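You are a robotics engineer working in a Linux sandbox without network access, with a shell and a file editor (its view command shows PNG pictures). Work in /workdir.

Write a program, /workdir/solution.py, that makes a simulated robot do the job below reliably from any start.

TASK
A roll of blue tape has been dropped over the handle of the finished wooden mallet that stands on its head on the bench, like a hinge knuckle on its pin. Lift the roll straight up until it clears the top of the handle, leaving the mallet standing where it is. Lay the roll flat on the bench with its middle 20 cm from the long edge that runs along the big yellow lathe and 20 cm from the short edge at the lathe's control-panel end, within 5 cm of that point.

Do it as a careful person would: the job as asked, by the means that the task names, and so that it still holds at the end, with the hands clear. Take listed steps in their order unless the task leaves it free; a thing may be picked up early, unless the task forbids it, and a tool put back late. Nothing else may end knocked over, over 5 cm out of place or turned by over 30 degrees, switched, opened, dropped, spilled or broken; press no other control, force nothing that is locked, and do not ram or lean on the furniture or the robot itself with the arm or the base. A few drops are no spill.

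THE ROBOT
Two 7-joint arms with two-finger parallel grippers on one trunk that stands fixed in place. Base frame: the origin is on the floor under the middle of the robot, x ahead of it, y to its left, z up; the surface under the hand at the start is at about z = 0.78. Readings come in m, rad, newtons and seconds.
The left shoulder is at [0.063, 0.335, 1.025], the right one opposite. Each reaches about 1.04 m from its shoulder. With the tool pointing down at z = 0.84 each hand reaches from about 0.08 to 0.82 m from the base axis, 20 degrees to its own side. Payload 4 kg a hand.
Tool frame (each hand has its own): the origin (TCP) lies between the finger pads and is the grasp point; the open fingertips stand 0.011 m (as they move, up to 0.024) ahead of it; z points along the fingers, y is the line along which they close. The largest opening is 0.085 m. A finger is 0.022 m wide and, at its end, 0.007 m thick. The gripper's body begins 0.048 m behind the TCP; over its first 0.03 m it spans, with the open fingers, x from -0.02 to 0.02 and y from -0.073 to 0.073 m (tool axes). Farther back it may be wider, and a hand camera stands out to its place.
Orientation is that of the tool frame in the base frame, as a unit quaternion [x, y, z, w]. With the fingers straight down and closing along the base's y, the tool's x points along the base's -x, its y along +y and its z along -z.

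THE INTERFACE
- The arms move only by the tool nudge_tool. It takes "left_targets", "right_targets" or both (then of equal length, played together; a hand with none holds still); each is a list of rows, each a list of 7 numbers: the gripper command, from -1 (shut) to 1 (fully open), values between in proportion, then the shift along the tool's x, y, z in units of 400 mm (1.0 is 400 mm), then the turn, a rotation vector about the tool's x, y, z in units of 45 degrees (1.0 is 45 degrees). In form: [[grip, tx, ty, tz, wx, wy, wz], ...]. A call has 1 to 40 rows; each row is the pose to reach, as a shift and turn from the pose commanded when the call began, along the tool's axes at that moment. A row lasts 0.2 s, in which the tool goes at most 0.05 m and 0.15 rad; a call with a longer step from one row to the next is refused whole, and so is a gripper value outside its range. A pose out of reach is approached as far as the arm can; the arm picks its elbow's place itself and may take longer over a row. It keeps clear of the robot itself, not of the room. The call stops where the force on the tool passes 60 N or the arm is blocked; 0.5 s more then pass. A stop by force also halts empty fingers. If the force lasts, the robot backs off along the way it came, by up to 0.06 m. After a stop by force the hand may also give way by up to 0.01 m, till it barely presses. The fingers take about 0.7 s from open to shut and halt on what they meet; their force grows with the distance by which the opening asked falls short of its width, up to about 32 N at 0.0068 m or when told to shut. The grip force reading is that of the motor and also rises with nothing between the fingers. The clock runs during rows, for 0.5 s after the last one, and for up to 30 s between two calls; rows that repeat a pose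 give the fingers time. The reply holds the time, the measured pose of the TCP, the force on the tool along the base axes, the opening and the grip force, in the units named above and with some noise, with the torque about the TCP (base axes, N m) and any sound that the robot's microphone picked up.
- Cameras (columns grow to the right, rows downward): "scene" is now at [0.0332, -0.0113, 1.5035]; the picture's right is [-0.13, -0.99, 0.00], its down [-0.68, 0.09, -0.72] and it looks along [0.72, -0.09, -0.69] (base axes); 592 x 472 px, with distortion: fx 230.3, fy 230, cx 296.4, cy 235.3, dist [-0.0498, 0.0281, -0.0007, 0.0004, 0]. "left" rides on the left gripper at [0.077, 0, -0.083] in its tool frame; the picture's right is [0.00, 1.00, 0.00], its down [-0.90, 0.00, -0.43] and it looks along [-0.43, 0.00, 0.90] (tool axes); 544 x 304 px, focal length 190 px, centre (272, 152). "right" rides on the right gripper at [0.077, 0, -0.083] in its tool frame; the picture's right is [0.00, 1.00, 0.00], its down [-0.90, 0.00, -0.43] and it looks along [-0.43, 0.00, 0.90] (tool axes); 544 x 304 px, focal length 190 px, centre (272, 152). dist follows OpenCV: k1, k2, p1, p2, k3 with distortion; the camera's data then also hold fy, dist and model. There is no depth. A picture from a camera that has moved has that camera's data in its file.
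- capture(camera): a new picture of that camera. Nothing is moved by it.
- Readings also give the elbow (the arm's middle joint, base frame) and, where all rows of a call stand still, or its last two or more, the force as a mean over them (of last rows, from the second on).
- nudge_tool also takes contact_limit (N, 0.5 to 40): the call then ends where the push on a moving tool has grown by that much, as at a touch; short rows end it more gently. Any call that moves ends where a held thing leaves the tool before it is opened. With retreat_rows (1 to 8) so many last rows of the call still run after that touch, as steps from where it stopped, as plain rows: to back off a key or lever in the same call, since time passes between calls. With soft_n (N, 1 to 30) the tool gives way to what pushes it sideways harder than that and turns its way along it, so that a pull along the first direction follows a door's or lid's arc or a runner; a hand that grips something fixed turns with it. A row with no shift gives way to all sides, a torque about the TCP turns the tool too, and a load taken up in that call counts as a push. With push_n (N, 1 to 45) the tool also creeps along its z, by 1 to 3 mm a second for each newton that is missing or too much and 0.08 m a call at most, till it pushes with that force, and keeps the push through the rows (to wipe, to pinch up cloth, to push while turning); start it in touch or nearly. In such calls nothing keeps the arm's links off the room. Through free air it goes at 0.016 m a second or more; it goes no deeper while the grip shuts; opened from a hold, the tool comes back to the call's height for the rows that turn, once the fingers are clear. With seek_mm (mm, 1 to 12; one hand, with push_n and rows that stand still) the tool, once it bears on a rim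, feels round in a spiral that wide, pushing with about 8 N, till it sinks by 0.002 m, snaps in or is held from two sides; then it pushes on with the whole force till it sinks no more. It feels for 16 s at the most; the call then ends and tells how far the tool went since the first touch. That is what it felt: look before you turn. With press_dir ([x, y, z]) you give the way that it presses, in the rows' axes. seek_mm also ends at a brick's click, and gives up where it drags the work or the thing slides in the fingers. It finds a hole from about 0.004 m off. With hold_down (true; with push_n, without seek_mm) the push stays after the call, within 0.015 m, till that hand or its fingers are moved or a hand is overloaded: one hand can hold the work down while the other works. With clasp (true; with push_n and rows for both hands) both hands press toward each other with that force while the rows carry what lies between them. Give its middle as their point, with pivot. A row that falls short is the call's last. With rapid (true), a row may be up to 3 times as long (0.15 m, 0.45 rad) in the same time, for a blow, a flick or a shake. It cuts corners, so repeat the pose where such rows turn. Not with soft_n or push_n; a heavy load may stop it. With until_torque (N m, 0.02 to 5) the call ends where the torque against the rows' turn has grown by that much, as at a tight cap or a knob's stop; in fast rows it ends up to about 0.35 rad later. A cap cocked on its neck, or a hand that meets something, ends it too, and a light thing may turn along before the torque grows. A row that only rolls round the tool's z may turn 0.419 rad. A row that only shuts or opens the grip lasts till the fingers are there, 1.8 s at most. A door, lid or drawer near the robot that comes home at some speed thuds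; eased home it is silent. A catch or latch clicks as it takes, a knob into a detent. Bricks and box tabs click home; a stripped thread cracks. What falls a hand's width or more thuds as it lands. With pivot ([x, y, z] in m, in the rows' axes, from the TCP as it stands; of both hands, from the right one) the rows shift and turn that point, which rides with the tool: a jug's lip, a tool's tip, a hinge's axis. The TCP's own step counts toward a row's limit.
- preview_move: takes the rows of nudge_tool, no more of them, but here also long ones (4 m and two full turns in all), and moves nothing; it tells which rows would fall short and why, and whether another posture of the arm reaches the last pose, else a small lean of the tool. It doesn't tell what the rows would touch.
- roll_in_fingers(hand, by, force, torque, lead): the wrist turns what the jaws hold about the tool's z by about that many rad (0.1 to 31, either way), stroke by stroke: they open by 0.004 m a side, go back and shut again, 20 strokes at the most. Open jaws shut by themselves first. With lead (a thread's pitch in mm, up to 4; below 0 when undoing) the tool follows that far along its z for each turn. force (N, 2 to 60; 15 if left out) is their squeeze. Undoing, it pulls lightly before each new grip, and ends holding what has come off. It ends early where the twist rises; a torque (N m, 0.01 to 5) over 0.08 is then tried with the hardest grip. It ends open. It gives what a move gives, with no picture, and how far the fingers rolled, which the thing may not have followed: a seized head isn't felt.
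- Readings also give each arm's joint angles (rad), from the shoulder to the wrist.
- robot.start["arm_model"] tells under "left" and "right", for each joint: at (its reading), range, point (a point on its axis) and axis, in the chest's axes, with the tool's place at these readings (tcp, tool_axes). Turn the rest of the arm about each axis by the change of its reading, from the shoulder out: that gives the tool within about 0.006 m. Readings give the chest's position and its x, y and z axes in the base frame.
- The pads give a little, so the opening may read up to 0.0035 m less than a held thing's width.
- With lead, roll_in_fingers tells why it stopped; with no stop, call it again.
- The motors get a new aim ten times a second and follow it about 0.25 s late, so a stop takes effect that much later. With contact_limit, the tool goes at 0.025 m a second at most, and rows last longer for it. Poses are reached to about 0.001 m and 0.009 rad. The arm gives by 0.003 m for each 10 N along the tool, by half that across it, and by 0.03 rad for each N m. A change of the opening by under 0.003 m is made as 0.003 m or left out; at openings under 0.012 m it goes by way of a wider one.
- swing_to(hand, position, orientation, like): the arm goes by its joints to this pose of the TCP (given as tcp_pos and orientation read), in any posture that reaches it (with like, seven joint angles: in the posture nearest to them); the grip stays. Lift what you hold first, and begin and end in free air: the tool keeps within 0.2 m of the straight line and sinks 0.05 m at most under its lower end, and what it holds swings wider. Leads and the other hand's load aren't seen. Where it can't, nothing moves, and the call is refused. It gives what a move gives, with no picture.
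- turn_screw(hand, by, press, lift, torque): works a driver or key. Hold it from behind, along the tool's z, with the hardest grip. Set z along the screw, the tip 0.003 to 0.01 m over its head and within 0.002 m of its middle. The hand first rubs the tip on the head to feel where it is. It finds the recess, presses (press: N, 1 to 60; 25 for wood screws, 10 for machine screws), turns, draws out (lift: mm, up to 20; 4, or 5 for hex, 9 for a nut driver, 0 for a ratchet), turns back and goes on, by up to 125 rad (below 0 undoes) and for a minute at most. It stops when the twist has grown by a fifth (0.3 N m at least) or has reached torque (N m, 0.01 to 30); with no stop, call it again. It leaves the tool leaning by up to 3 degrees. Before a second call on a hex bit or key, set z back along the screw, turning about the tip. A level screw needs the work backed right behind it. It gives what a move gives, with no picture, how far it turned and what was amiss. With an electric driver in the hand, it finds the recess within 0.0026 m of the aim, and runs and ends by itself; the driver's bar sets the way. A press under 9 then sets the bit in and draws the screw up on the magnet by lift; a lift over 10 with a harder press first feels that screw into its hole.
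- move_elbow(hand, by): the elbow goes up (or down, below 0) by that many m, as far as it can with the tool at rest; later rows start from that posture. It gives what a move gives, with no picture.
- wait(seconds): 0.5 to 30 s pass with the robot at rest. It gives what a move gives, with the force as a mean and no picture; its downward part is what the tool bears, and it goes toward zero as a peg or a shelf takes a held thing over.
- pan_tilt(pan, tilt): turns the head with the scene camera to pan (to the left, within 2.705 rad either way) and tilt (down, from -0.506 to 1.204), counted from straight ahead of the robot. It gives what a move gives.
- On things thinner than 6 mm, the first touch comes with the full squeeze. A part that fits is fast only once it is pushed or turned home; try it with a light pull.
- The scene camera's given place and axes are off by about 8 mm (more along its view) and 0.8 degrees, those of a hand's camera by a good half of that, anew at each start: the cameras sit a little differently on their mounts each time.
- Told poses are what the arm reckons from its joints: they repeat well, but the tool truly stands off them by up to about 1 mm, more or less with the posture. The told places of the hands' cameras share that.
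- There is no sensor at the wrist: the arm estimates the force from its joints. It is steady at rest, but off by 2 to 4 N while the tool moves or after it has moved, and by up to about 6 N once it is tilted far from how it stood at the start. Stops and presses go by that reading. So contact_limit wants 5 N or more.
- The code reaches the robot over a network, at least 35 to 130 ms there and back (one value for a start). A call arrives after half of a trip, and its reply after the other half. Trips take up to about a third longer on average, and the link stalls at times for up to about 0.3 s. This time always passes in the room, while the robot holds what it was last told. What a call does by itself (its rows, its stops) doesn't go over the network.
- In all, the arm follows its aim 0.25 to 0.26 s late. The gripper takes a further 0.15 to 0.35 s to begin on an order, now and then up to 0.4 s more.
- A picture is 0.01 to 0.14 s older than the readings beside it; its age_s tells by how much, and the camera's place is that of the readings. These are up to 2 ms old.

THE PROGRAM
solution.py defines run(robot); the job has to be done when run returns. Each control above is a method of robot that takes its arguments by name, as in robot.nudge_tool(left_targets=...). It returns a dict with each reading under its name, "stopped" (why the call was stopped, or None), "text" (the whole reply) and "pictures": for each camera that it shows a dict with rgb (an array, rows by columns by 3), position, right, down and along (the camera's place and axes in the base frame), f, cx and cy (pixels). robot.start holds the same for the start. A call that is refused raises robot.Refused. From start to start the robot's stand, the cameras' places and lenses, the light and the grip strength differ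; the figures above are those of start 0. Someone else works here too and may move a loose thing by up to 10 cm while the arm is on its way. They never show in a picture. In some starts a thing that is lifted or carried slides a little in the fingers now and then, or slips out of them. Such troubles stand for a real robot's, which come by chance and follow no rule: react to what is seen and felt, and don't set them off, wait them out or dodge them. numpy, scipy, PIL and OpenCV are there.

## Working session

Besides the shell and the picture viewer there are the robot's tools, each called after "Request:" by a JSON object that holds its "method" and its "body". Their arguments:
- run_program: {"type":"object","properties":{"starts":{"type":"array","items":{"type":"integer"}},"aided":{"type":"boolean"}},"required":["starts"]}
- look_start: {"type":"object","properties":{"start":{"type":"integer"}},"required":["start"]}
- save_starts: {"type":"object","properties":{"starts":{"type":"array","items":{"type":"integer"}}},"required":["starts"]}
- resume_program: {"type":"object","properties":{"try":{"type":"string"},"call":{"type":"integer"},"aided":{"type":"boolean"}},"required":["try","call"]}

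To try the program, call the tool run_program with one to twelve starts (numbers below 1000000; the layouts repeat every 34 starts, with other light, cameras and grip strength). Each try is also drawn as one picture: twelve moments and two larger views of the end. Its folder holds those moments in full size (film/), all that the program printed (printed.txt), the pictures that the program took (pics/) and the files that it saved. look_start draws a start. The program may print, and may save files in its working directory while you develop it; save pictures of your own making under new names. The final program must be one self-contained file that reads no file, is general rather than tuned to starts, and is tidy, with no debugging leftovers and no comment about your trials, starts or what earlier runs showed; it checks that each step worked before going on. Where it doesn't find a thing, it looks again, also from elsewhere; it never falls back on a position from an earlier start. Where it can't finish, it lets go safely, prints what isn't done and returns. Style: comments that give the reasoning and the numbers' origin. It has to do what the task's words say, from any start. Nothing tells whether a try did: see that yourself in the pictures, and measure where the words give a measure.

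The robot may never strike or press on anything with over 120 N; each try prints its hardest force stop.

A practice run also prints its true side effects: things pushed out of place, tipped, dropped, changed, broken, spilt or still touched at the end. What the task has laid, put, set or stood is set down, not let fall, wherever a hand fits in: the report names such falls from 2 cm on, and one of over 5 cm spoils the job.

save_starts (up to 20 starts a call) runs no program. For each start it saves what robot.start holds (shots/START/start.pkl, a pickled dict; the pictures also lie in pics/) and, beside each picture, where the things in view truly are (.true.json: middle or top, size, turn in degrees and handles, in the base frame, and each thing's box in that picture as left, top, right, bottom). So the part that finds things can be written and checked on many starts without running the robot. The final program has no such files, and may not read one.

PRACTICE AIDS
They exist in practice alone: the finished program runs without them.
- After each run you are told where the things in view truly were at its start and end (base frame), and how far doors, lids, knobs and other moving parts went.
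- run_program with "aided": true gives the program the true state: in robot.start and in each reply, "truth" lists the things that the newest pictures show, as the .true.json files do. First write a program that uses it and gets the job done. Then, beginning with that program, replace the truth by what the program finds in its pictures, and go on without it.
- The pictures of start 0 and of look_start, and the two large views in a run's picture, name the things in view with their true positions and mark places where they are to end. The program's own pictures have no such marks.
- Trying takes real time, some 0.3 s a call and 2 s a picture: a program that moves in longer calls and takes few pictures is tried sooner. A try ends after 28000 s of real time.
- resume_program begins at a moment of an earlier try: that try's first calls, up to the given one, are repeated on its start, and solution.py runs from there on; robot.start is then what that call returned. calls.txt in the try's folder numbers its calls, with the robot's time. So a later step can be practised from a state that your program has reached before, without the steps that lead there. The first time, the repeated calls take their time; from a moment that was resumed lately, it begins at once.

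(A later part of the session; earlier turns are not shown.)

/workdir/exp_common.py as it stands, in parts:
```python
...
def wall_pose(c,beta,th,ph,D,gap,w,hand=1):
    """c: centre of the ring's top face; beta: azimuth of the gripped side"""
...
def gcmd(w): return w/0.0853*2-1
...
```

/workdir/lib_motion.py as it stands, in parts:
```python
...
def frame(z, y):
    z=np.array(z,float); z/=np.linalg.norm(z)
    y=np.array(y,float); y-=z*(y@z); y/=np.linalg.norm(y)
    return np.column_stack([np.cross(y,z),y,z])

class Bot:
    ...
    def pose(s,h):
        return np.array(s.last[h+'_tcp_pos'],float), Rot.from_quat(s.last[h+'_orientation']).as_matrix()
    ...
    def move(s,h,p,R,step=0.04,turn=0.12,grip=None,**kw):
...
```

View /workdir/pics/z0.png

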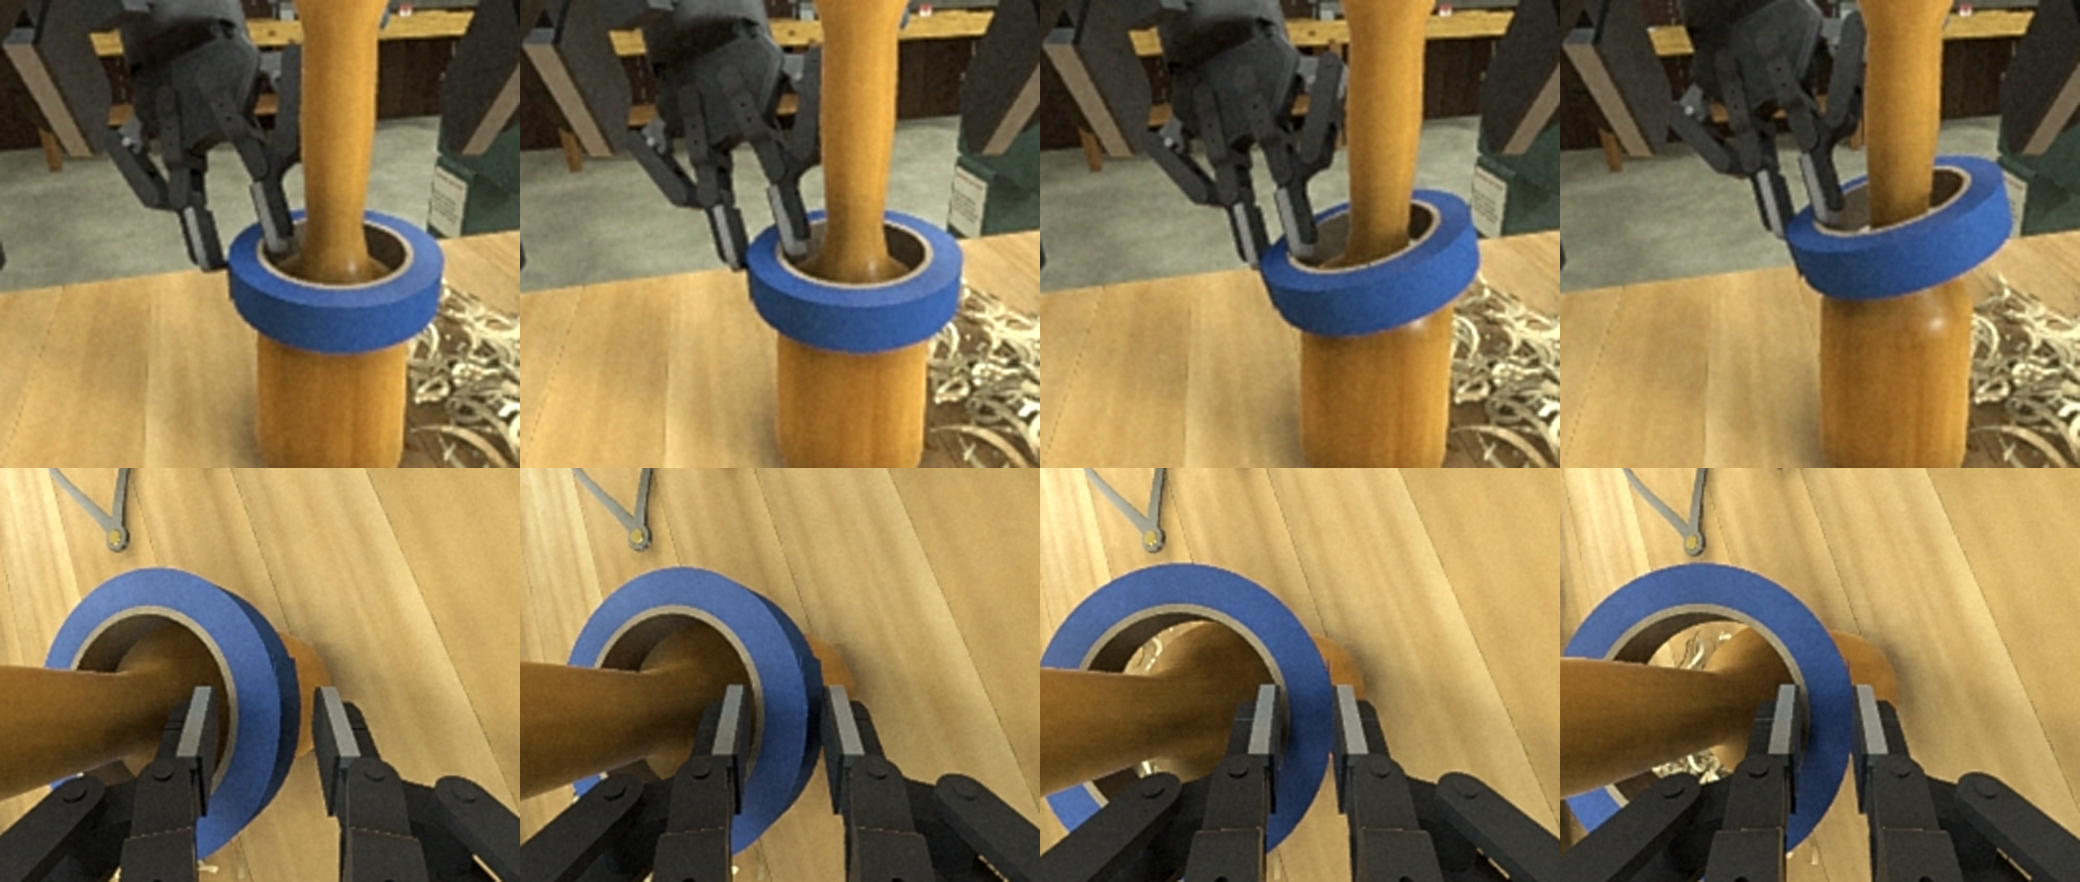

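```bash
cd /workdir; cat > exp2.py <<'E'
def run(robot):
    b=Bot(robot)
    T={x['name'][:7]:x for x in robot.start['truth']}
    c=np.array(T['masking']['centre']); c[2]=0.923
    goal=np.array(T['turning']['top'])+[0.04,0.42,0]
    D=frame([0,0,-1],[0,1,0])
    b.move('right',np.array([0.33,-0.38,1.15]),D)
    beta=np.radians(178); w=0.034
    p,R,dn,out=wall_pose(c,beta,np.radians(40),np.radians(18),0.013,0.002,w,hand=-1)
    rad=np.array([np.cos(beta),np.sin(beta),0])
    def rec(tag):
        r=robot.capture(camera='left')
        pickle.dump(dict(pic=r['pictures']['left'],read={k:v for k,v in r.items() if k!='pictures'},last={k:v for k,v in b.last.items() if k!='pictures'},truth=r['truth']),open(tag+'.pkl','wb'))
        T={x['name'][:7]:x for x in r['truth']}
        print('##',tag,[(k,T[k]['centre'],T[k]['tilt'],T[k]['yaw']) for k in('masking','finishe') if k in T],b.last['left_width'],b.last['left_finger_force'],b.last['left_wrist_force'])
        return T
    b.move('left',np.array([0.42,0.0,1.15]),frame([0,0,-1],[-1,0,0])); rec('cal_open')
    b.move('left',np.array([0.42,0.0,1.15]),frame([0,0,-1],[-1,0,0]),grip=gcmd(w)); rec('cal_narrow')
    b.move('left',p-dn*0.08+rad*0.04+[0,0,0.04],R); T=rec('far')
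    if 'masking' in T:
        c2=np.array(T['masking']['centre']); c2[2]=0.923; p=p+c2-c; c=c2
    b.move('left',p-dn*0.03+rad*0.02,R,step=0.02); T=rec('near')
    c2=np.array(T['masking']['centre']); c2[2]=0.923; p=p+c2-c; c=c2
    b.move('left',p-dn*0.022,R,step=0.005)
    b.move('left',p,R,step=0.003); rec('in')
    b.move('left',p+rad*0.004,R,grip=gcmd(0.026),step=0.002)
    b.move('left',p+rad*0.004,R,grip=-1); rec('shut')
    b.move('left',p+rad*0.007+[0,0,0.03],R,step=0.006); rec('up1')
    b.move('left',p+rad*0.007+[0,0,0.20],R,step=0.012); T=rec('up2')
    if b.last['left_width']<0.01: return
    p2,R2=b.pose('left'); cc=np.array(T['masking']['centre'])
    K=Rot.from_rotvec(np.cross(rad,[0,0,1])*np.radians(T['masking']['tilt'])).as_matrix()
    off=K@(p2-cc); R3=K@R2
    b.move('left',goal+off+[0,0,cc[2]-0.78],R3,step=0.02); rec('over')
    b.move('left',goal+off+[0,0,0.0125+0.02],R3,step=0.02); rec('low')
    b.move('left',goal+off+[0,0,0.0125-0.01],R3,step=0.003,contact_limit=6); rec('touch')
    p4,R4=b.pose('left')
    b.move('left',p4,R4,grip=gcmd(0.036)); rec('open')
    b.move('left',p4+[0,0,0.04],R4,step=0.01); rec('off')
    b.move('left',p4+[0,0,0.2],R4); rec('end')
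E
cat lib_motion.py exp_common.py exp2.py > solution.py
```

```text
(no output)
```

Request:
{"method": "run_program", "body": {"starts": [0,1,2,3,4,5,6,7,8,9,10,11], "aided": true}}

```text
start 0: the program ran to its end; ended at 54 s after 33 calls; force stops 0; side effects: masking tape tipped; picture: runs/007_start0/film.png
truly, at the start (base frame, m): masking tape middle [0.53, -0.07, 0.91], turned -90.0 degrees; turning bench top [0.71, -0.445, 0.78], turned -90.0 degrees; finished carving mallet middle [0.53, -0.07, 0.92], turned -90.0 degrees
truly, at the end (base frame, m): masking tape middle [0.673, -0.3, 0.795], turned 36.0 degrees; turning bench top [0.71, -0.445, 0.78], turned -90.0 degrees; finished carving mallet middle [0.53, -0.07, 0.92], turned -90.0 degrees; tool rest lock lever middle [0.984, -0.1, 0.981], turned to 0.0 degrees (shut 0.0, open 90.0); banjo lock lever middle [0.973, -0.19, 0.895], turned to -0.0 degrees (shut 0.0, open 50.0); tool rest post middle [1.043, -0.1, 0.993], slid to -0.0 (shut -0.024, open 0.025); tool rest middle [1.056, -0.097, 1.098], turned to 0.0 degrees (shut -25.0, open 25.0); roughing gouge middle [0.876, -0.23, 0.799], turned 91.0 degrees; outside calipers middle [0.645, -0.336, 0.781], turned -90.0 degrees; caliper leg middle [0.596, -0.312, 0.784], turned to 0.0 degrees (shut 0.0, open 45.0); centre punch middle [0.517, -0.328, 0.786], turned -86.0 degrees; belt cover hand nut middle [1.028, 0.242, 0.932], turned to 0.0 degrees (shut 0.0, open 360.0); tool rest banjo middle [1.115, -0.104, 0.911], slid to -0.0 (shut -0.03, open 0.07); coarse sanding block middle [0.53, -0.54, 0.795], turned -94.0 degrees; direction knob middle [1.018, 0.242, 1.187], turned to -30.0 degrees (shut -30.0, open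 30.0)
truly, parts that move: caliper leg turns from 0 (shut) to 45 (open) degrees: 0 at the start, 0 to 0 on the way, 0 at the end; left bench drawer slides from 0 (shut) to 340 (open) mm: 0 at the start, 0 to 0 on the way, 0 at the end; tool rest lock lever turns from 0 (shut) to 90 (open) degrees: 0 at the start, 0 to 0 on the way, 0 at the end; tool rest turns from -25 (shut) to 25 (open) degrees: 0 at the start, 0 to 0 on the way, 0 at the end; tool rest post slides from -24 (shut) to 25 (open) mm: -0 at the start, -0 to -0 on the way, -0 at the end; banjo lock lever turns from 0 (shut) to 50 (open) degrees: -0 at the start, -0 to -0 on the way, -0 at the end; direction knob turns from -30 (shut) to 30 (open) degrees: -30 at the start, -30 to -30 on the way, -30 at the end; stop button slides from 0 (shut) to 4 (open) mm: -0 at the start, -0 to -0 on the way, -0 at the end
# in [('masking', [0.53, -0.07, 0.91], 0, -90.0), ('finishe', [0.53, -0.07, 0.92], 0, -90.0)] 0.0336 0.2 [-1.8, 4.0, -1.0]
move left [ 0.4724 -0.0591  0.9298] err [-0.0003  0.0005  0.0001] 0.002 None F [-0.3, 3.3, -1.5] w 0.0256 pics []
move left [ 0.4724 -0.0591  0.9298] err [-0.0005  0.0002  0.0002] 0.004 None F [-2.0, 4.1, -1.1] w 0.0185 pics []
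## shut [('masking', [0.526, -0.068, 0.91], 9, -86.0), ('finishe', [0.53, -0.07, 0.92], 0, -90.0)] 0.0185 32.6 [-2.0, 4.1, -1.1]
move left [ 0.4694 -0.059   0.9598] err [ 0.001  -0.0005 -0.0002] 0.004 None F [-0.6, 3.9, -2.0] w 0.0185 pics []
## up1 [('masking', [0.524, -0.068, 0.94], 9, -86.0), ('finishe', [0.53, -0.07, 0.92], 0, -90.0)] 0.0185 31.9 [-0.6, 3.9, -2.0]
move left [ 0.4694 -0.059   1.1298] err [-0.0018  0.0009  0.0001] 0.002 None F [-2.5, 2.0, -1.2] w 0.0185 pics []
## up2 [('masking', [0.521, -0.067, 1.11], 9, -86.0), ('finishe', [0.53, -0.07, 0.92], 0, -90.0)] 0.0185 31.8 [-2.5, 2.0, -1.2]
move left [ 0.7004 -0.0162  1.1381] err [ 0.0002 -0.001   0.0007] 0.006 None F [-1.0, 0.5, 0.2] w 0.0185 pics []
## over [('masking', [0.75, -0.026, 1.107], 3, -86.0), ('finishe', [0.53, -0.07, 0.92], 0, -90.0)] 0.0185 31.4 [-1.0, 0.5, 0.2]
move left [ 0.7004 -0.0162  0.8406] err [ 2.000e-04 -1.000e-04  2.828e-01] 0.005 stopped in row 1 (left hand): the held thing left the tool; the commanded pose is now the measured one F [-0.8, 1.8, -0.9] w 0.0 pics []
## low [('masking', [0.696, -0.236, 0.847], 88, 102.0), ('finishe', [0.53, -0.07, 0.92], 0, -90.0)] 0.0 26.0 [-0.8, 1.8, -0.9]
move left [ 0.7004 -0.0162  0.8106] err [ 0.0002 -0.0004 -0.0005] 0.002 None F [-0.4, 2.3, -0.5] w 0.0 pics []
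## touch [('masking', [0.673, -0.3, 0.795], 178, 36.0), ('finishe', [0.53, -0.07, 0.92], 0, -90.0)] 0.0 25.3 [-0.4, 2.3, -0.5]
move left [ 0.7006 -0.0166  0.8101] err [0.     0.     0.0001] 0.0 None F [-0.3, 2.2, -0.6] w 0.0359 pics []
## open [('masking', [0.673, -0.3, 0.795], 178, 36.0), ('finishe', [0.53, -0.07, 0.92], 0, -90.0)] 0.0359 0.2 [-0.3, 2.2, -0.6]
move left [ 0.7006 -0.0166  0.8501] err [0.0004 0.0003 0.0012] 0.0 None F [0.2, 2.0, -0.8] w 0.0359 pics []
## off [('masking', [0.673, -0.3, 0.795], 178, 36.0), ('finishe', [0.53, -0.07, 0.92], 0, -90.0)] 0.0359 0.1 [0.2, 2.0, -0.8]
move left [ 0.7006 -0.0166  1.0101] err [-0.0003 -0.0002 -0.0013] 0.002 None F [-3.0, 2.3, -0.4] w 0.0359 pics []
## end [('masking', [0.673, -0.3, 0.795], 178, 36.0), ('finishe', [0.53, -0.07, 0.92], 0, -90.0)] 0.0359 0.1 [-3.0, 2.3, -0.4]

start 1: the program ran to its end; ended at 41 s after 31 calls; force stops 0; side effects: none; picture: runs/007_start1/film.png
truly, at the start (base frame, m): masking tape middle [0.58, -0.07, 0.91], turned -90.0 degrees; turning bench top [0.76, -0.445, 0.78], turned -90.0 degrees; finished carving mallet middle [0.58, -0.07, 0.92], turned -90.0 degrees
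truly, at the end (base frame, m): masking tape middle [0.804, -0.018, 0.794], turned -84.0 degrees; turning bench top [0.76, -0.445, 0.78], turned -90.0 degrees; finished carving mallet middle [0.58, -0.07, 0.92], turned -90.0 degrees; tool rest lock lever middle [1.034, -0.1, 0.981], turned to 0.0 degrees (shut 0.0, open 90.0); banjo lock lever middle [1.023, -0.19, 0.895], turned to -0.0 degrees (shut 0.0, open 50.0); tool rest post middle [1.093, -0.1, 0.993], slid to -0.0 (shut -0.024, open 0.025); tool rest middle [1.106, -0.097, 1.098], turned to 0.0 degrees (shut -25.0, open 25.0); roughing gouge middle [0.926, -0.23, 0.799], turned 91.0 degrees; outside calipers middle [0.695, -0.336, 0.781], turned -90.0 degrees; caliper leg middle [0.646, -0.311, 0.784], turned to 0.0 degrees (shut 0.0, open 45.0); centre punch middle [0.567, -0.328, 0.786], turned -86.0 degrees; belt cover hand nut middle [1.078, 0.242, 0.932], turned to 0.0 degrees (shut 0.0, open 360.0); tool rest banjo middle [1.166, -0.104, 0.911], slid to -0.0 (shut -0.03, open 0.07)
truly, parts that move: caliper leg turns from 0 (shut) to 45 (open) degrees: 0 at the start, 0 to 0 on the way, 0 at the end; left bench drawer slides from 0 (shut) to 340 (open) mm: 0 at the start, 0 to 0 on the way, 0 at the end; tool rest lock lever turns from 0 (shut) to 90 (open) degrees: 0 at the start, 0 to 0 on the way, 0 at the end; tool rest turns from -25 (shut) to 25 (open) degrees: 0 at the start, 0 to 0 on the way, 0 at the end; tool rest post slides from -24 (shut) to 25 (open) mm: -0 at the start, -0 to -0 on the way, -0 at the end; banjo lock lever turns from 0 (shut) to 50 (open) degrees: -0 at the start, -0 to -0 on the way, -0 at the end; tool rest banjo slides from -30 (shut) to 70 (open) mm: -0 at the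 start, -0 to -0 on the way, -0 at the end; belt cover hand nut turns from 0 (shut) to 360 (open) degrees: 0 at the start, 0 to 0 on the way, 0 at the end
 0, -90.0)] 0.0343 0.1 [-0.6, -2.4, 3.8]
move left [ 0.5224 -0.0591  0.9298] err [-0.0003 -0.      0.0003] 0.007 None F [0.5, -2.3, 1.8] w 0.0262 pics []
move left [ 0.5224 -0.0591  0.9298] err [-0.0004 -0.0005  0.    ] 0.001 None F [-1.7, -2.7, 1.4] w 0.0189 pics []
## shut [('masking', [0.575, -0.069, 0.911], 10, -87.0), ('finishe', [0.58, -0.07, 0.92], 0, -90.0)] 0.0189 41.4 [-1.7, -2.7, 1.4]
move left [ 0.5194 -0.059   0.9598] err [ 0.0003  0.0004 -0.0001] 0.004 None F [-2.1, -1.8, -0.8] w 0.0189 pics []
## up1 [('masking', [0.573, -0.068, 0.941], 10, -87.0), ('finishe', [0.58, -0.07, 0.92], 0, -90.0)] 0.0189 40.1 [-2.1, -1.8, -0.8]
move left [ 0.5194 -0.059   1.1298] err [-0.0004  0.0014 -0.0004] 0.007 None F [-0.9, -1.5, -0.6] w 0.0189 pics []
## up2 [('masking', [0.572, -0.067, 1.111], 10, -87.0), ('finishe', [0.58, -0.07, 0.92], 0, -90.0)] 0.0189 41.0 [-0.9, -1.5, -0.6]
move left [ 0.751  -0.0157  1.1384] err [-0.0281 -0.0067 -0.001 ] 0.022 None F [-0.7, -1.6, -1.1] w 0.0189 pics []
## over [('masking', [0.772, -0.031, 1.111], 2, -87.0), ('finishe', [0.58, -0.07, 0.92], 0, -90.0)] 0.0189 40.9 [-0.7, -1.6, -1.1]
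move left [ 0.751  -0.0157  0.8399] err [0.0006 0.0002 0.    ] 0.004 None F [-0.9, -2.1, 1.3] w 0.0189 pics []
## low [('masking', [0.801, -0.024, 0.813], 2, -87.0), ('finishe', [0.58, -0.07, 0.92], 0, -90.0)] 0.0189 41.1 [-0.9, -2.1, 1.3]
move left [ 0.751  -0.0157  0.8099] err [ 0.0011 -0.0002  0.0106] 0.007 stopped in row 11 (left hand): the force on the tool changed by as much as was asked; the commanded pose now lies on the row's line, as far along as the tool got F [0.1, -1.0, 1.7] w 0.0189 pics []
## touch [('masking', [0.801, -0.025, 0.794], 1, -87.0), ('finishe', [0.58, -0.07, 0.92], 0, -90.0)] 0.0189 40.8 [0.1, -1.0, 1.7]
move left [ 0.7521 -0.0159  0.8205] err [-0.0011 -0.0004 -0.0003] 0.009 None F [-0.4, -0.6, 1.7] w 0.036 pics []
## open [('masking', [0.802, -0.023, 0.795], 2, -86.0), ('finishe', [0.58, -0.07, 0.92], 0, -90.0)] 0.036 0.0 [-0.4, -0.6, 1.7]
move left [ 0.7521 -0.0159  0.8605] err [-0.0002  0.0005  0.0007] 0.0 None F [-1.0, -0.9, -0.5] w 0.036 pics []
## off [('masking', [0.805, -0.019, 0.792], 0, -84.0), ('finishe', [0.58, -0.07, 0.92], 0, -90.0)] 0.036 0.1 [-1.0, -0.9, -0.5]
move left [ 0.7521 -0.0159  1.0205] err [-0.0008 -0.0011 -0.0004] 0.007 None F [-1.2, -1.0, -0.7] w 0.036 pics []
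## end [('masking', [0.804, -0.018, 0.793], 1, -84.0), ('finishe', [0.58, -0.07, 0.92], 0, -90.0)] 0.036 0.1 [-1.2, -1.0, -0.7]

start 2: the program ran to its end; ended at 36 s after 31 calls; force stops 0; side effects: none; picture: runs/007_start2/film.png
truly, at the start (base frame, m): masking tape middle [0.53, -0.02, 0.91], turned -90.0 degrees; turning bench top [0.71, -0.395, 0.78], turned -90.0 degrees; finished carving mallet middle [0.53, -0.02, 0.92], turned -90.0 degrees
truly, at the end (base frame, m): masking tape middle [0.751, 0.026, 0.793], turned -86.0 degrees; turning bench top [0.71, -0.395, 0.78], turned -90.0 degrees; finished carving mallet middle [0.53, -0.02, 0.92], turned -90.0 degrees; tool rest lock lever middle [0.984, -0.05, 0.981], turned to 0.0 degrees (shut 0.0, open 90.0); banjo lock lever middle [0.973, -0.14, 0.895], turned to -0.0 degrees (shut 0.0, open 50.0); tool rest post middle [1.043, -0.05, 0.993], slid to -0.0 (shut -0.024, open 0.025); tool rest middle [1.056, -0.047, 1.098], turned to 0.0 degrees (shut -25.0, open 25.0); roughing gouge middle [0.876, -0.18, 0.799], turned 91.0 degrees; outside calipers middle [0.645, -0.286, 0.781], turned -90.0 degrees; caliper leg middle [0.596, -0.262, 0.784], turned to 0.0 degrees (shut 0.0, open 45.0); coarse sanding block middle [0.53, -0.49, 0.795], turned -94.0 degrees; centre punch middle [0.517, -0.278, 0.786], turned -86.0 degrees; belt cover hand nut middle [1.028, 0.292, 0.932], turned to 0.0 degrees (shut 0.0, open 360.0); tool rest banjo middle [1.115, -0.054, 0.911], slid to -0.0 (shut -0.03, open 0.07); direction knob middle [1.018, 0.292, 1.187], turned to -30.0 degrees (shut -30.0, open 30.0)
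truly, parts that move: caliper leg turns from 0 (shut) to 45 (open) degrees: 0 at the start, 0 to 0 on the way, 0 at the end; left bench drawer slides from 0 (shut) to 340 (open) mm: 0 at the start, 0 to 0 on the way, 0 at the end; tool rest lock lever turns from 0 (shut) to 90 (open) degrees: 0 at the start, 0 to 0 on the way, 0 at the end; tool rest turns from -25 (shut) to 25 (open) degrees: 0 at the start, 0 to 0 on the way, 0 at the end; tool rest post slides from -24 (shut) to 25 (open) mm: -0 at the start, -0 to -0 on the way, -0 at the end; banjo lock lever turns from 0 (shut) to 50 (open) degrees: -0 at the start, -0 to -0 on the way, -0 at the end; direction knob turns from -30 (shut) to 30 (open) degrees: -30 at the start, -30 to -30 on the way, -30 at the end; stop button slides from 0 (shut) to 4 (open) mm: -0 at the start, -0 to -0 on the way, -0 at the end
, -90.0), ('finishe', [0.53, -0.02, 0.92], 0, -90.0)] 0.0337 0.1 [-3.0, 1.3, -0.6]
move left [ 0.4724 -0.0091  0.9298] err [ 0.     -0.0004 -0.0008] 0.003 None F [-0.5, 2.2, 0.0] w 0.0256 pics []
move left [ 0.4724 -0.0091  0.9298] err [-0.0002  0.0005 -0.0003] 0.01 None F [-0.9, 0.6, -1.2] w 0.0187 pics []
## shut [('masking', [0.526, -0.019, 0.911], 8, -87.0), ('finishe', [0.53, -0.02, 0.92], 0, -90.0)] 0.0187 20.3 [-0.9, 0.6, -1.2]
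move left [ 0.4694 -0.009   0.9598] err [0.0002 0.0002 0.0003] 0.008 None F [-1.8, 0.3, -2.7] w 0.0187 pics []
## up1 [('masking', [0.524, -0.018, 0.941], 8, -87.0), ('finishe', [0.53, -0.02, 0.92], 0, -90.0)] 0.0187 20.1 [-1.8, 0.3, -2.7]
move left [ 0.4694 -0.009   1.1298] err [ 0.0007 -0.0009 -0.0001] 0.003 None F [-2.1, 1.4, -2.7] w 0.0187 pics []
## up2 [('masking', [0.523, -0.019, 1.111], 8, -87.0), ('finishe', [0.53, -0.02, 0.92], 0, -90.0)] 0.0187 19.7 [-2.1, 1.4, -2.7]
move left [0.7002 0.034  1.1369] err [ 0.0005 -0.0008 -0.0007] 0.01 None F [-1.3, 1.2, -2.5] w 0.0187 pics []
## over [('masking', [0.75, 0.024, 1.11], 2, -87.0), ('finishe', [0.53, -0.02, 0.92], 0, -90.0)] 0.0187 19.7 [-1.3, 1.2, -2.5]
move left [0.7002 0.034  0.8384] err [ 0.0007  0.0007 -0.0004] 0.003 None F [-1.4, 1.9, -1.9] w 0.0187 pics []
## low [('masking', [0.751, 0.026, 0.812], 2, -87.0), ('finishe', [0.53, -0.02, 0.92], 0, -90.0)] 0.0187 19.3 [-1.4, 1.9, -1.9]
move left [0.7002 0.034  0.8084] err [0.0004 0.     0.0098] 0.003 stopped in row 10 (left hand): the force on the tool changed by as much as was asked; the commanded pose now lies on the row's line, as far along as the tool got F [-0.8, 0.8, 0.2] w 0.0187 pics []
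## touch [('masking', [0.751, 0.026, 0.793], 0, -86.0), ('finishe', [0.53, -0.02, 0.92], 0, -90.0)] 0.0187 20.2 [-0.8, 0.8, 0.2]
move left [0.7006 0.034  0.8182] err [-0.0001 -0.0001 -0.0001] 0.002 None F [-0.7, 0.5, -0.1] w 0.036 pics []
## open [('masking', [0.751, 0.026, 0.793], 0, -86.0), ('finishe', [0.53, -0.02, 0.92], 0, -90.0)] 0.036 0.1 [-0.7, 0.5, -0.1]
move left [0.7006 0.034  0.8582] err [-0.0003  0.0003  0.0003] 0.002 None F [-2.1, 1.9, -3.5] w 0.036 pics []
## off [('masking', [0.751, 0.026, 0.793], 0, -86.0), ('finishe', [0.53, -0.02, 0.92], 0, -90.0)] 0.036 0.1 [-2.1, 1.9, -3.5]
move left [0.7006 0.034  1.0182] err [-0.0001  0.0003  0.    ] 0.005 None F [-2.0, 0.8, -0.4] w 0.036 pics []
## end [('masking', [0.751, 0.026, 0.793], 0, -86.0), ('finishe', [0.53, -0.02, 0.92], 0, -90.0)] 0.036 0.0 [-2.0, 0.8, -0.4]

start 3: the program ran to its end; ended at 37 s after 31 calls; force stops 0; side effects: none; picture: runs/007_start3/film.png
truly, at the start (base frame, m): masking tape middle [0.58, -0.02, 0.91], turned -90.0 degrees; turning bench top [0.76, -0.395, 0.78], turned -90.0 degrees; finished carving mallet middle [0.58, -0.02, 0.92], turned -90.0 degrees
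truly, at the end (base frame, m): masking tape middle [0.812, 0.04, 0.794], turned -89.0 degrees; turning bench top [0.76, -0.395, 0.78], turned -90.0 degrees; finished carving mallet middle [0.58, -0.02, 0.92], turned -90.0 degrees; tool rest lock lever middle [1.034, -0.05, 0.981], turned to 0.0 degrees (shut 0.0, open 90.0); banjo lock lever middle [1.023, -0.14, 0.895], turned to -0.0 degrees (shut 0.0, open 50.0); tool rest post middle [1.093, -0.05, 0.993], slid to -0.0 (shut -0.024, open 0.025); tool rest middle [1.106, -0.047, 1.098], turned to 0.0 degrees (shut -25.0, open 25.0); roughing gouge middle [0.926, -0.18, 0.8], turned 91.0 degrees; outside calipers middle [0.695, -0.286, 0.781], turned -90.0 degrees; caliper leg middle [0.646, -0.262, 0.784], turned to 0.0 degrees (shut 0.0, open 45.0); belt cover hand nut middle [1.078, 0.292, 0.932], turned to 0.0 degrees (shut 0.0, open 360.0); centre punch middle [0.567, -0.278, 0.786], turned -86.0 degrees; tool rest banjo middle [1.165, -0.054, 0.911], slid to 0.0 (shut -0.03, open 0.07); coarse sanding block middle [0.58, -0.49, 0.795], turned -94.0 degrees
truly, parts that move: caliper leg turns from 0 (shut) to 45 (open) degrees: 0 at the start, 0 to 0 on the way, 0 at the end; left bench drawer slides from 0 (shut) to 340 (open) mm: 0 at the start, 0 to 0 on the way, 0 at the end; tool rest lock lever turns from 0 (shut) to 90 (open) degrees: 0 at the start, 0 to 0 on the way, 0 at the end; tool rest turns from -25 (shut) to 25 (open) degrees: 0 at the start, 0 to 0 on the way, 0 at the end; tool rest post slides from -24 (shut) to 25 (open) mm: -0 at the start, -0 to -0 on the way, -0 at the end; banjo lock lever turns from 0 (shut) to 50 (open) degrees: -0 at the start, -0 to -0 on the way, -0 at the end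; tool rest banjo slides from -30 (shut) to 70 (open) mm: -0 at the start, -0 to -0 on the way, 0 at the end; belt cover hand nut turns from 0 (shut) to 360 (open) degrees: 0 at the start, 0 to 0 on the way, 0 at the end
, 0.91], 0, -90.0), ('finishe', [0.58, -0.02, 0.92], 0, -90.0)] 0.0337 0.0 [-1.4, 0.4, 0.8]
move left [ 0.5224 -0.0091  0.9298] err [ 0.0009 -0.0006  0.0011] 0.003 None F [-0.4, 1.3, -0.1] w 0.0255 pics []
move left [ 0.5224 -0.0091  0.9298] err [-0.0009  0.0003 -0.0005] 0.001 None F [-1.9, 0.1, 0.4] w 0.0185 pics []
## shut [('masking', [0.574, -0.018, 0.91], 10, -88.0), ('finishe', [0.58, -0.02, 0.92], 0, -90.0)] 0.0185 43.6 [-1.9, 0.1, 0.4]
move left [ 0.5194 -0.009   0.9598] err [0.0009 0.0002 0.0005] 0.001 None F [0.0, 1.8, -1.1] w 0.0185 pics []
## up1 [('masking', [0.573, -0.018, 0.941], 10, -88.0), ('finishe', [0.58, -0.02, 0.92], 0, -90.0)] 0.0185 43.9 [0.0, 1.8, -1.1]
move left [ 0.5194 -0.009   1.1298] err [-0.001  -0.0004 -0.0005] 0.001 None F [-1.4, 0.6, -0.4] w 0.0185 pics []
## up2 [('masking', [0.571, -0.019, 1.11], 10, -88.0), ('finishe', [0.58, -0.02, 0.92], 0, -90.0)] 0.0185 44.4 [-1.4, 0.6, -0.4]
move left [0.7516 0.0345 1.1382] err [-0.0206 -0.004  -0.0018] 0.017 None F [-2.3, 0.7, 1.7] w 0.017 pics []
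## over [('masking', [0.78, 0.024, 1.108], 2, -82.0), ('finishe', [0.58, -0.02, 0.92], 0, -90.0)] 0.017 43.8 [-2.3, 0.7, 1.7]
move left [0.7516 0.0345 0.8407] err [ 0.0005 -0.0007  0.0004] 0.009 None F [-1.3, 1.8, 0.0] w 0.017 pics []
## low [('masking', [0.801, 0.028, 0.812], 2, -82.0), ('finishe', [0.58, -0.02, 0.92], 0, -90.0)] 0.017 44.2 [-1.3, 1.8, 0.0]
move left [0.7516 0.0345 0.8107] err [0.0006 0.0004 0.0137] 0.005 stopped in row 9 (left hand): the force on the tool changed by as much as was asked; the commanded pose now lies on the row's line, as far along as the tool got F [-2.9, 0.0, 2.1] w 0.0166 pics []
## touch [('masking', [0.801, 0.031, 0.796], 4, -80.0), ('finishe', [0.58, -0.02, 0.92], 0, -90.0)] 0.0166 43.2 [-2.9, 0.0, 2.1]
move left [0.7522 0.0349 0.8244] err [-0.0004 -0.0003 -0.0002] 0.008 None F [-3.0, 1.5, 2.6] w 0.0355 pics []
## open [('masking', [0.805, 0.033, 0.793], 1, -82.0), ('finishe', [0.58, -0.02, 0.92], 0, -90.0)] 0.0355 0.1 [-3.0, 1.5, 2.6]
move left [0.7522 0.0349 0.8644] err [ 0.0001  0.0003 -0.0001] 0.004 None F [-2.6, 0.3, 1.9] w 0.0355 pics []
## off [('masking', [0.812, 0.038, 0.794], 2, -89.0), ('finishe', [0.58, -0.02, 0.92], 0, -90.0)] 0.0355 0.1 [-2.6, 0.3, 1.9]
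move left [0.7522 0.0349 1.0244] err [-0.0001  0.0001  0.0002] 0.004 None F [-1.9, 0.2, 1.5] w 0.0355 pics []
## end [('masking', [0.812, 0.04, 0.794], 1, -89.0), ('finishe', [0.58, -0.02, 0.92], 0, -90.0)] 0.0355 0.1 [-1.9, 0.2, 1.5]

start 4: the program ran to its end; ended at 34 s after 31 calls; force stops 0; side effects: none; picture: runs/007_start4/film.png
truly, at the start (base frame, m): masking tape middle [0.53, -0.07, 0.91], turned -90.0 degrees; turning bench top [0.71, -0.445, 0.78], turned -90.0 degrees; finished carving mallet middle [0.53, -0.07, 0.92], turned -90.0 degrees
truly, at the end (base frame, m): masking tape middle [0.783, -0.04, 0.792], turned -112.0 degrees; turning bench top [0.71, -0.445, 0.78], turned -90.0 degrees; finished carving mallet middle [0.53, -0.07, 0.92], turned -90.0 degrees; tool rest lock lever middle [0.984, -0.1, 0.981], turned to 0.0 degrees (shut 0.0, open 90.0); banjo lock lever middle [0.973, -0.19, 0.895], turned to -0.0 degrees (shut 0.0, open 50.0); tool rest post middle [1.043, -0.1, 0.993], slid to -0.0 (shut -0.024, open 0.025); tool rest middle [1.056, -0.097, 1.098], turned to 0.0 degrees (shut -25.0, open 25.0); roughing gouge middle [0.876, -0.23, 0.799], turned 91.0 degrees; outside calipers middle [0.645, -0.336, 0.781], turned -90.0 degrees; caliper leg middle [0.596, -0.312, 0.784], turned to 0.0 degrees (shut 0.0, open 45.0); centre punch middle [0.517, -0.328, 0.786], turned -86.0 degrees; belt cover hand nut middle [1.028, 0.242, 0.932], turned to 0.0 degrees (shut 0.0, open 360.0); coarse sanding block middle [0.53, -0.54, 0.795], turned -94.0 degrees; tool rest banjo middle [1.115, -0.104, 0.911], slid to -0.0 (shut -0.03, open 0.07)
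truly, parts that move: caliper leg turns from 0 (shut) to 45 (open) degrees: 0 at the start, 0 to 0 on the way, 0 at the end; left bench drawer slides from 0 (shut) to 340 (open) mm: 0 at the start, 0 to 0 on the way, 0 at the end; tool rest lock lever turns from 0 (shut) to 90 (open) degrees: 0 at the start, 0 to 0 on the way, 0 at the end; tool rest turns from -25 (shut) to 25 (open) degrees: 0 at the start, 0 to 0 on the way, 0 at the end; tool rest post slides from -24 (shut) to 25 (open) mm: -0 at the start, -0 to -0 on the way, -0 at the end; banjo lock lever turns from 0 (shut) to 50 (open) degrees: -0 at the start, -0 to -0 on the way, -0 at the end; tool rest banjo slides from -30 (shut) to 70 (open) mm: -0 at the start, -0 to -0 on the way, -0 at the end; belt cover hand nut turns from 0 (shut) to 360 (open) degrees: 0 at the start, 0 to 0 on the way, 0 at the end
]
## in [('masking', [0.53, -0.07, 0.91], 0, -90.0), ('finishe', [0.53, -0.07, 0.92], 0, -90.0)] 0.0341 0.0 [-0.3, -0.7, 2.3]
move left [ 0.4724 -0.0591  0.9298] err [-0.0001 -0.0004 -0.0003] 0.004 None F [-0.3, -0.9, 2.1] w 0.026 pics []
move left [ 0.4724 -0.0591  0.9298] err [0.     0.0001 0.    ] 0.009 None F [-1.2, -0.9, 1.9] w 0.0187 pics []
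## shut [('masking', [0.525, -0.069, 0.911], 9, -89.0), ('finishe', [0.53, -0.07, 0.92], 0, -90.0)] 0.0187 27.1 [-1.2, -0.9, 1.9]
move left [ 0.4694 -0.059   0.9598] err [0.0008 0.0006 0.0002] 0.005 None F [-0.8, -0.8, -0.5] w 0.0187 pics []
## up1 [('masking', [0.523, -0.068, 0.941], 10, -89.0), ('finishe', [0.53, -0.07, 0.92], 0, -90.0)] 0.0187 27.8 [-0.8, -0.8, -0.5]
move left [ 0.4694 -0.059   1.1298] err [-0.0013 -0.0011 -0.0003] 0.005 None F [1.4, -0.3, 1.0] w 0.0187 pics []
## up2 [('masking', [0.521, -0.069, 1.111], 10, -89.0), ('finishe', [0.53, -0.07, 0.92], 0, -90.0)] 0.0187 27.9 [1.4, -0.3, 1.0]
move left [ 0.7011 -0.0162  1.1385] err [-0.0002 -0.0003  0.0011] 0.005 None F [0.0, -0.6, 1.8] w 0.0187 pics []
## over [('masking', [0.75, -0.026, 1.112], 1, -88.0), ('finishe', [0.53, -0.07, 0.92], 0, -90.0)] 0.0187 27.9 [0.0, -0.6, 1.8]
move left [ 0.7011 -0.0162  0.84  ] err [-0.0002  0.0009 -0.001 ] 0.006 None F [0.4, 0.2, 2.5] w 0.0185 pics []
## low [('masking', [0.773, -0.031, 0.821], 26, -103.0), ('finishe', [0.53, -0.07, 0.92], 0, -90.0)] 0.0185 0.2 [0.4, 0.2, 2.5]
move left [ 0.7011 -0.0162  0.81  ] err [-0.0003  0.0005  0.0292] 0.006 stopped in row 1 (left hand): the held thing left the tool; the commanded pose is now the measured one F [0.4, -0.4, 1.9] w 0.0 pics []
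## touch [('masking', [0.783, -0.04, 0.793], 0, -112.0), ('finishe', [0.53, -0.07, 0.92], 0, -90.0)] 0.0 21.7 [0.4, -0.4, 1.9]
move left [ 0.7008 -0.0157  0.8392] err [ 0.     -0.0001  0.0002] 0.0 None F [0.1, -0.8, 1.5] w 0.0361 pics []
## open [('masking', [0.783, -0.04, 0.792], 0, -112.0), ('finishe', [0.53, -0.07, 0.92], 0, -90.0)] 0.0361 0.1 [0.1, -0.8, 1.5]
move left [ 0.7008 -0.0157  0.8792] err [-0.0004  0.0002 -0.0002] 0.0 None F [-0.3, -0.1, 0.8] w 0.0361 pics []
## off [('masking', [0.783, -0.04, 0.792], 0, -112.0), ('finishe', [0.53, -0.07, 0.92], 0, -90.0)] 0.0361 0.1 [-0.3, -0.1, 0.8]
move left [ 0.7008 -0.0157  1.0392] err [ 0.0003  0.0001 -0.0005] 0.005 None F [-1.6, 0.9, 0.7] w 0.0361 pics []
## end [('masking', [0.783, -0.04, 0.792], 0, -112.0), ('finishe', [0.53, -0.07, 0.92], 0, -90.0)] 0.0361 0.1 [-1.6, 0.9, 0.7]

start 5: the program ran to its end; ended at 25 s after 19 calls; force stops 0; side effects: none; picture: runs/007_start5/film.png
truly, at the start (base frame, m): masking tape middle [0.58, -0.07, 0.91], turned -90.0 degrees; turning bench top [0.76, -0.445, 0.78], turned -90.0 degrees; finished carving mallet middle [0.58, -0.07, 0.92], turned -90.0 degrees
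truly, at the end (base frame, m): masking tape middle [0.57, -0.065, 0.909], turned -82.0 degrees; turning bench top [0.76, -0.445, 0.78], turned -90.0 degrees; finished carving mallet middle [0.58, -0.07, 0.92], turned -90.0 degrees; centre punch middle [0.567, -0.328, 0.786], turned -86.0 degrees; caliper leg middle [0.646, -0.311, 0.784], turned to 0.0 degrees (shut 0.0, open 45.0)
truly, parts that move: caliper leg turns from 0 (shut) to 45 (open) degrees: 0 at the start, 0 to 0 on the way, 0 at the end; left bench drawer slides from 0 (shut) to 340 (open) mm: 0 at the start, 0 to 0 on the way, 0 at the end
move right [ 0.33 -0.38  1.15] err [-0.0004  0.0005 -0.0002] 0.005 None F [-0.3, 1.8, -0.4] w 0.0853 pics []
move left [0.42 0.   1.15] err [-0.0005 -0.     -0.0008] 0.006 None F [-0.8, 1.0, -1.1] w 0.0853 pics []
## cal_open [('masking', [0.58, -0.07, 0.91], 0, -90.0), ('finishe', [0.58, -0.07, 0.92], 0, -90.0)] 0.0853 0.1 [-0.8, 1.0, -1.1]
move left [0.42 0.   1.15] err [0.0006 0.0006 0.    ] 0.002 None F [-0.9, 0.7, -0.7] w 0.034 pics []
## cal_narrow [('masking', [0.58, -0.07, 0.91], 0, -90.0), ('finishe', [0.58, -0.07, 0.92], 0, -90.0)] 0.034 0.1 [-0.9, 0.7, -0.7]
move left [ 0.4617 -0.057   1.0458] err [-0.0014 -0.0015  0.0005] 0.007 None F [-1.2, 0.3, -1.7] w 0.034 pics []
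## far [('masking', [0.58, -0.07, 0.91], 0, -90.0), ('finishe', [0.58, -0.07, 0.92], 0, -90.0)] 0.034 0.1 [-1.2, 0.3, -1.7]
move left [ 0.4971 -0.0582  0.9583] err [ 0.0002 -0.001   0.0007] 0.007 None F [-0.3, 0.2, -4.3] w 0.034 pics []
## near [('masking', [0.58, -0.07, 0.91], 0, -90.0), ('finishe', [0.58, -0.07, 0.92], 0, -90.0)] 0.034 0.1 [-0.3, 0.2, -4.3]
move left [ 0.5196 -0.059   0.9507] err [-0.0002  0.0006 -0.0008] 0.01 None F [-0.7, -0.4, -2.7] w 0.034 pics []
move left [ 0.5264 -0.0592  0.9298] err [-0.0002 -0.0003  0.0001] 0.006 None F [-1.2, 0.7, -1.9] w 0.034 pics []
## in [('masking', [0.58, -0.07, 0.91], 0, -90.0), ('finishe', [0.58, -0.07, 0.92], 0, -90.0)] 0.034 0.0 [-1.2, 0.7, -1.9]
move left [ 0.5224 -0.0591  0.9298] err [ 0.0003 -0.      0.0002] 0.007 None F [-0.1, 0.2, -2.4] w 0.0259 pics []
move left [ 0.5224 -0.0591  0.9298] err [ 0.0004  0.0007 -0.0009] 0.007 None F [-0.2, 0.3, -3.8] w 0.0189 pics []
## shut [('masking', [0.575, -0.068, 0.91], 9, -86.0), ('finishe', [0.58, -0.07, 0.92], 0, -90.0)] 0.0189 24.3 [-0.2, 0.3, -3.8]
move left [ 0.5194 -0.059   0.9598] err [ 0.0009  0.0004 -0.0017] 0.007 stopped in row 6 (left hand): the held thing left the tool; the commanded pose is now the measured one F [0.1, 0.1, -3.2] w 0.0 pics []
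## up1 [('masking', [0.57, -0.065, 0.909], 18, -82.0), ('finishe', [0.58, -0.07, 0.92], 0, -90.0)] 0.0 17.8 [0.1, 0.1, -3.2]
move left [ 0.5194 -0.059   1.1298] err [-0.0001  0.0002  0.0004] 0.004 None F [-0.3, 0.9, -2.7] w 0.0 pics []
## up2 [('masking', [0.57, -0.065, 0.909], 18, -82.0), ('finishe', [0.58, -0.07, 0.92], 0, -90.0)] 0.0 17.8 [-0.3, 0.9, -2.7]

start 6: the program ran to its end; ended at 38 s after 31 calls; force stops 0; side effects: none; picture: runs/007_start6/film.png
truly, at the start (base frame, m): masking tape middle [0.53, -0.02, 0.91], turned -90.0 degrees; turning bench top [0.71, -0.395, 0.78], turned -90.0 degrees; finished carving mallet middle [0.53, -0.02, 0.92], turned -90.0 degrees
truly, at the end (base frame, m): masking tape middle [0.749, 0.026, 0.793], turned -88.0 degrees; turning bench top [0.71, -0.395, 0.78], turned -90.0 degrees; finished carving mallet middle [0.53, -0.02, 0.92], turned -90.0 degrees; tool rest lock lever middle [0.984, -0.05, 0.981], turned to 0.0 degrees (shut 0.0, open 90.0); banjo lock lever middle [0.973, -0.14, 0.895], turned to -0.0 degrees (shut 0.0, open 50.0); tool rest post middle [1.043, -0.05, 0.993], slid to -0.0 (shut -0.024, open 0.025); tool rest middle [1.056, -0.047, 1.098], turned to -0.0 degrees (shut -25.0, open 25.0); roughing gouge middle [0.876, -0.18, 0.799], turned 91.0 degrees; outside calipers middle [0.645, -0.286, 0.781], turned -90.0 degrees; caliper leg middle [0.596, -0.262, 0.784], turned to 0.0 degrees (shut 0.0, open 45.0); coarse sanding block middle [0.53, -0.49, 0.795], turned -94.0 degrees; centre punch middle [0.517, -0.278, 0.786], turned -86.0 degrees; belt cover hand nut middle [1.028, 0.292, 0.932], turned to 0.0 degrees (shut 0.0, open 360.0); direction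 knob middle [1.018, 0.292, 1.187], turned to -30.0 degrees (shut -30.0, open 30.0); tool rest banjo middle [1.115, -0.054, 0.911], slid to -0.0 (shut -0.03, open 0.07)
truly, parts that move: caliper leg turns from 0 (shut) to 45 (open) degrees: 0 at the start, 0 to 0 on the way, 0 at the end; left bench drawer slides from 0 (shut) to 340 (open) mm: 0 at the start, 0 to 0 on the way, 0 at the end; tool rest lock lever turns from 0 (shut) to 90 (open) degrees: 0 at the start, 0 to 0 on the way, 0 at the end; tool rest turns from -25 (shut) to 25 (open) degrees: 0 at the start, 0 to 0 on the way, -0 at the end; tool rest post slides from -24 (shut) to 25 (open) mm: -0 at the start, -0 to -0 on the way, -0 at the end; banjo lock lever turns from 0 (shut) to 50 (open) degrees: -0 at the start, -0 to -0 on the way, -0 at the end; direction knob turns from -30 (shut) to 30 (open) degrees: -30 at the start, -30 to -30 on the way, -30 at the end; stop button slides from 0 (shut) to 4 (open) mm: -0 at the start, -0 to -0 on the way, -0 at the end
', [0.53, -0.02, 0.92], 0, -90.0)] 0.0339 0.0 [-0.9, -1.1, 2.7]
move left [ 0.4724 -0.0091  0.9298] err [-0.0002 -0.     -0.0005] 0.006 None F [0.5, -0.6, 2.3] w 0.0262 pics []
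move left [ 0.4724 -0.0091  0.9298] err [-0.0003 -0.      0.0001] 0.008 None F [-0.3, -0.9, 1.4] w 0.0192 pics []
## shut [('masking', [0.525, -0.019, 0.911], 9, -88.0), ('finishe', [0.53, -0.02, 0.92], 0, -90.0)] 0.0192 40.5 [-0.3, -0.9, 1.4]
move left [ 0.4694 -0.009   0.9598] err [-0.0004 -0.0001  0.0004] 0.007 None F [-0.3, -1.1, -1.4] w 0.0192 pics []
## up1 [('masking', [0.522, -0.019, 0.942], 9, -89.0), ('finishe', [0.53, -0.02, 0.92], 0, -90.0)] 0.0192 39.4 [-0.3, -1.1, -1.4]
move left [ 0.4694 -0.009   1.1298] err [ 0.0003  0.0003 -0.0001] 0.006 None F [-0.7, -0.7, -1.0] w 0.0192 pics []
## up2 [('masking', [0.523, -0.019, 1.111], 9, -89.0), ('finishe', [0.53, -0.02, 0.92], 0, -90.0)] 0.0192 40.2 [-0.7, -0.7, -1.0]
move left [0.7003 0.0352 1.1379] err [ 0.0003  0.002  -0.0027] 0.012 None F [-2.3, -0.7, 0.1] w 0.0192 pics []
## over [('masking', [0.75, 0.028, 1.108], 2, -88.0), ('finishe', [0.53, -0.02, 0.92], 0, -90.0)] 0.0192 39.6 [-2.3, -0.7, 0.1]
move left [0.7003 0.0352 0.8394] err [-0.0008  0.      0.0006] 0.002 None F [-0.8, -1.1, 0.2] w 0.0192 pics []
## low [('masking', [0.749, 0.026, 0.813], 1, -89.0), ('finishe', [0.53, -0.02, 0.92], 0, -90.0)] 0.0192 40.2 [-0.8, -1.1, 0.2]
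move left [0.7003 0.0352 0.8094] err [-0.0001  0.0004  0.015 ] 0.005 stopped in row 8 (left hand): the force on the tool changed by as much as was asked; the commanded pose now lies on the row's line, as far along as the tool got F [-1.2, -1.3, -1.4] w 0.0189 pics []
## touch [('masking', [0.75, 0.026, 0.797], 1, -88.0), ('finishe', [0.53, -0.02, 0.92], 0, -90.0)] 0.0189 39.7 [-1.2, -1.3, -1.4]
move left [0.7002 0.0356 0.8244] err [-0.0001  0.     -0.0001] 0.003 None F [-1.1, -1.1, -0.4] w 0.036 pics []
## open [('masking', [0.749, 0.026, 0.793], 0, -88.0), ('finishe', [0.53, -0.02, 0.92], 0, -90.0)] 0.036 0.0 [-1.1, -1.1, -0.4]
move left [0.7002 0.0356 0.8644] err [ 0.0003  0.     -0.    ] 0.003 None F [-0.1, -2.3, -0.7] w 0.036 pics []
## off [('masking', [0.749, 0.026, 0.793], 0, -88.0), ('finishe', [0.53, -0.02, 0.92], 0, -90.0)] 0.036 0.1 [-0.1, -2.3, -0.7]
move left [0.7002 0.0356 1.0244] err [-0.0008 -0.0001  0.0006] 0.006 None F [-0.1, -0.9, 0.1] w 0.036 pics []
## end [('masking', [0.749, 0.026, 0.793], 0, -88.0), ('finishe', [0.53, -0.02, 0.92], 0, -90.0)] 0.036 0.0 [-0.1, -0.9, 0.1]

start 7: the program ran to its end; ended at 39 s after 31 calls; force stops 0; side effects: none; picture: runs/007_start7/film.png
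truly, at the start (base frame, m): masking tape middle [0.58, -0.02, 0.91], turned -90.0 degrees; turning bench top [0.76, -0.395, 0.78], turned -90.0 degrees; finished carving mallet middle [0.58, -0.02, 0.92], turned -90.0 degrees
truly, at the end (base frame, m): masking tape middle [0.802, 0.035, 0.794], turned -82.0 degrees; turning bench top [0.76, -0.395, 0.78], turned -90.0 degrees; finished carving mallet middle [0.58, -0.02, 0.92], turned -90.0 degrees; tool rest lock lever middle [1.034, -0.05, 0.981], turned to 0.0 degrees (shut 0.0, open 90.0); banjo lock lever middle [1.023, -0.14, 0.895], turned to -0.0 degrees (shut 0.0, open 50.0); tool rest post middle [1.093, -0.05, 0.993], slid to -0.0 (shut -0.024, open 0.025); tool rest middle [1.106, -0.047, 1.098], turned to -0.0 degrees (shut -25.0, open 25.0); roughing gouge middle [0.926, -0.18, 0.8], turned 91.0 degrees; outside calipers middle [0.695, -0.286, 0.781], turned -90.0 degrees; caliper leg middle [0.646, -0.261, 0.784], turned to 0.0 degrees (shut 0.0, open 45.0); centre punch middle [0.567, -0.278, 0.786], turned -86.0 degrees; belt cover hand nut middle [1.078, 0.292, 0.932], turned to 0.0 degrees (shut 0.0, open 360.0); tool rest banjo middle [1.166, -0.054, 0.911], slid to -0.0 (shut -0.03, open 0.07); direction knob middle [1.068, 0.292, 1.187], turned to -30.0 degrees (shut -30.0, open 30.0); coarse sanding block middle [0.58, -0.49, 0.795], turned -94.0 degrees
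truly, parts that move: caliper leg turns from 0 (shut) to 45 (open) degrees: 0 at the start, 0 to 0 on the way, 0 at the end; left bench drawer slides from 0 (shut) to 340 (open) mm: 0 at the start, 0 to 0 on the way, 0 at the end; tool rest lock lever turns from 0 (shut) to 90 (open) degrees: 0 at the start, 0 to 0 on the way, 0 at the end; tool rest turns from -25 (shut) to 25 (open) degrees: 0 at the start, 0 to 0 on the way, -0 at the end; tool rest post slides from -24 (shut) to 25 (open) mm: -0 at the start, -0 to -0 on the way, -0 at the end; banjo lock lever turns from 0 (shut) to 50 (open) degrees: -0 at the start, -0 to -0 on the way, -0 at the end; direction knob turns from -30 (shut) to 30 (open) degrees: -30 at the start, -30 to -30 on the way, -30 at the end; stop button slides from 0 (shut) to 4 (open) mm: -0 at the start, -0 to -0 on the way, -0 at the end
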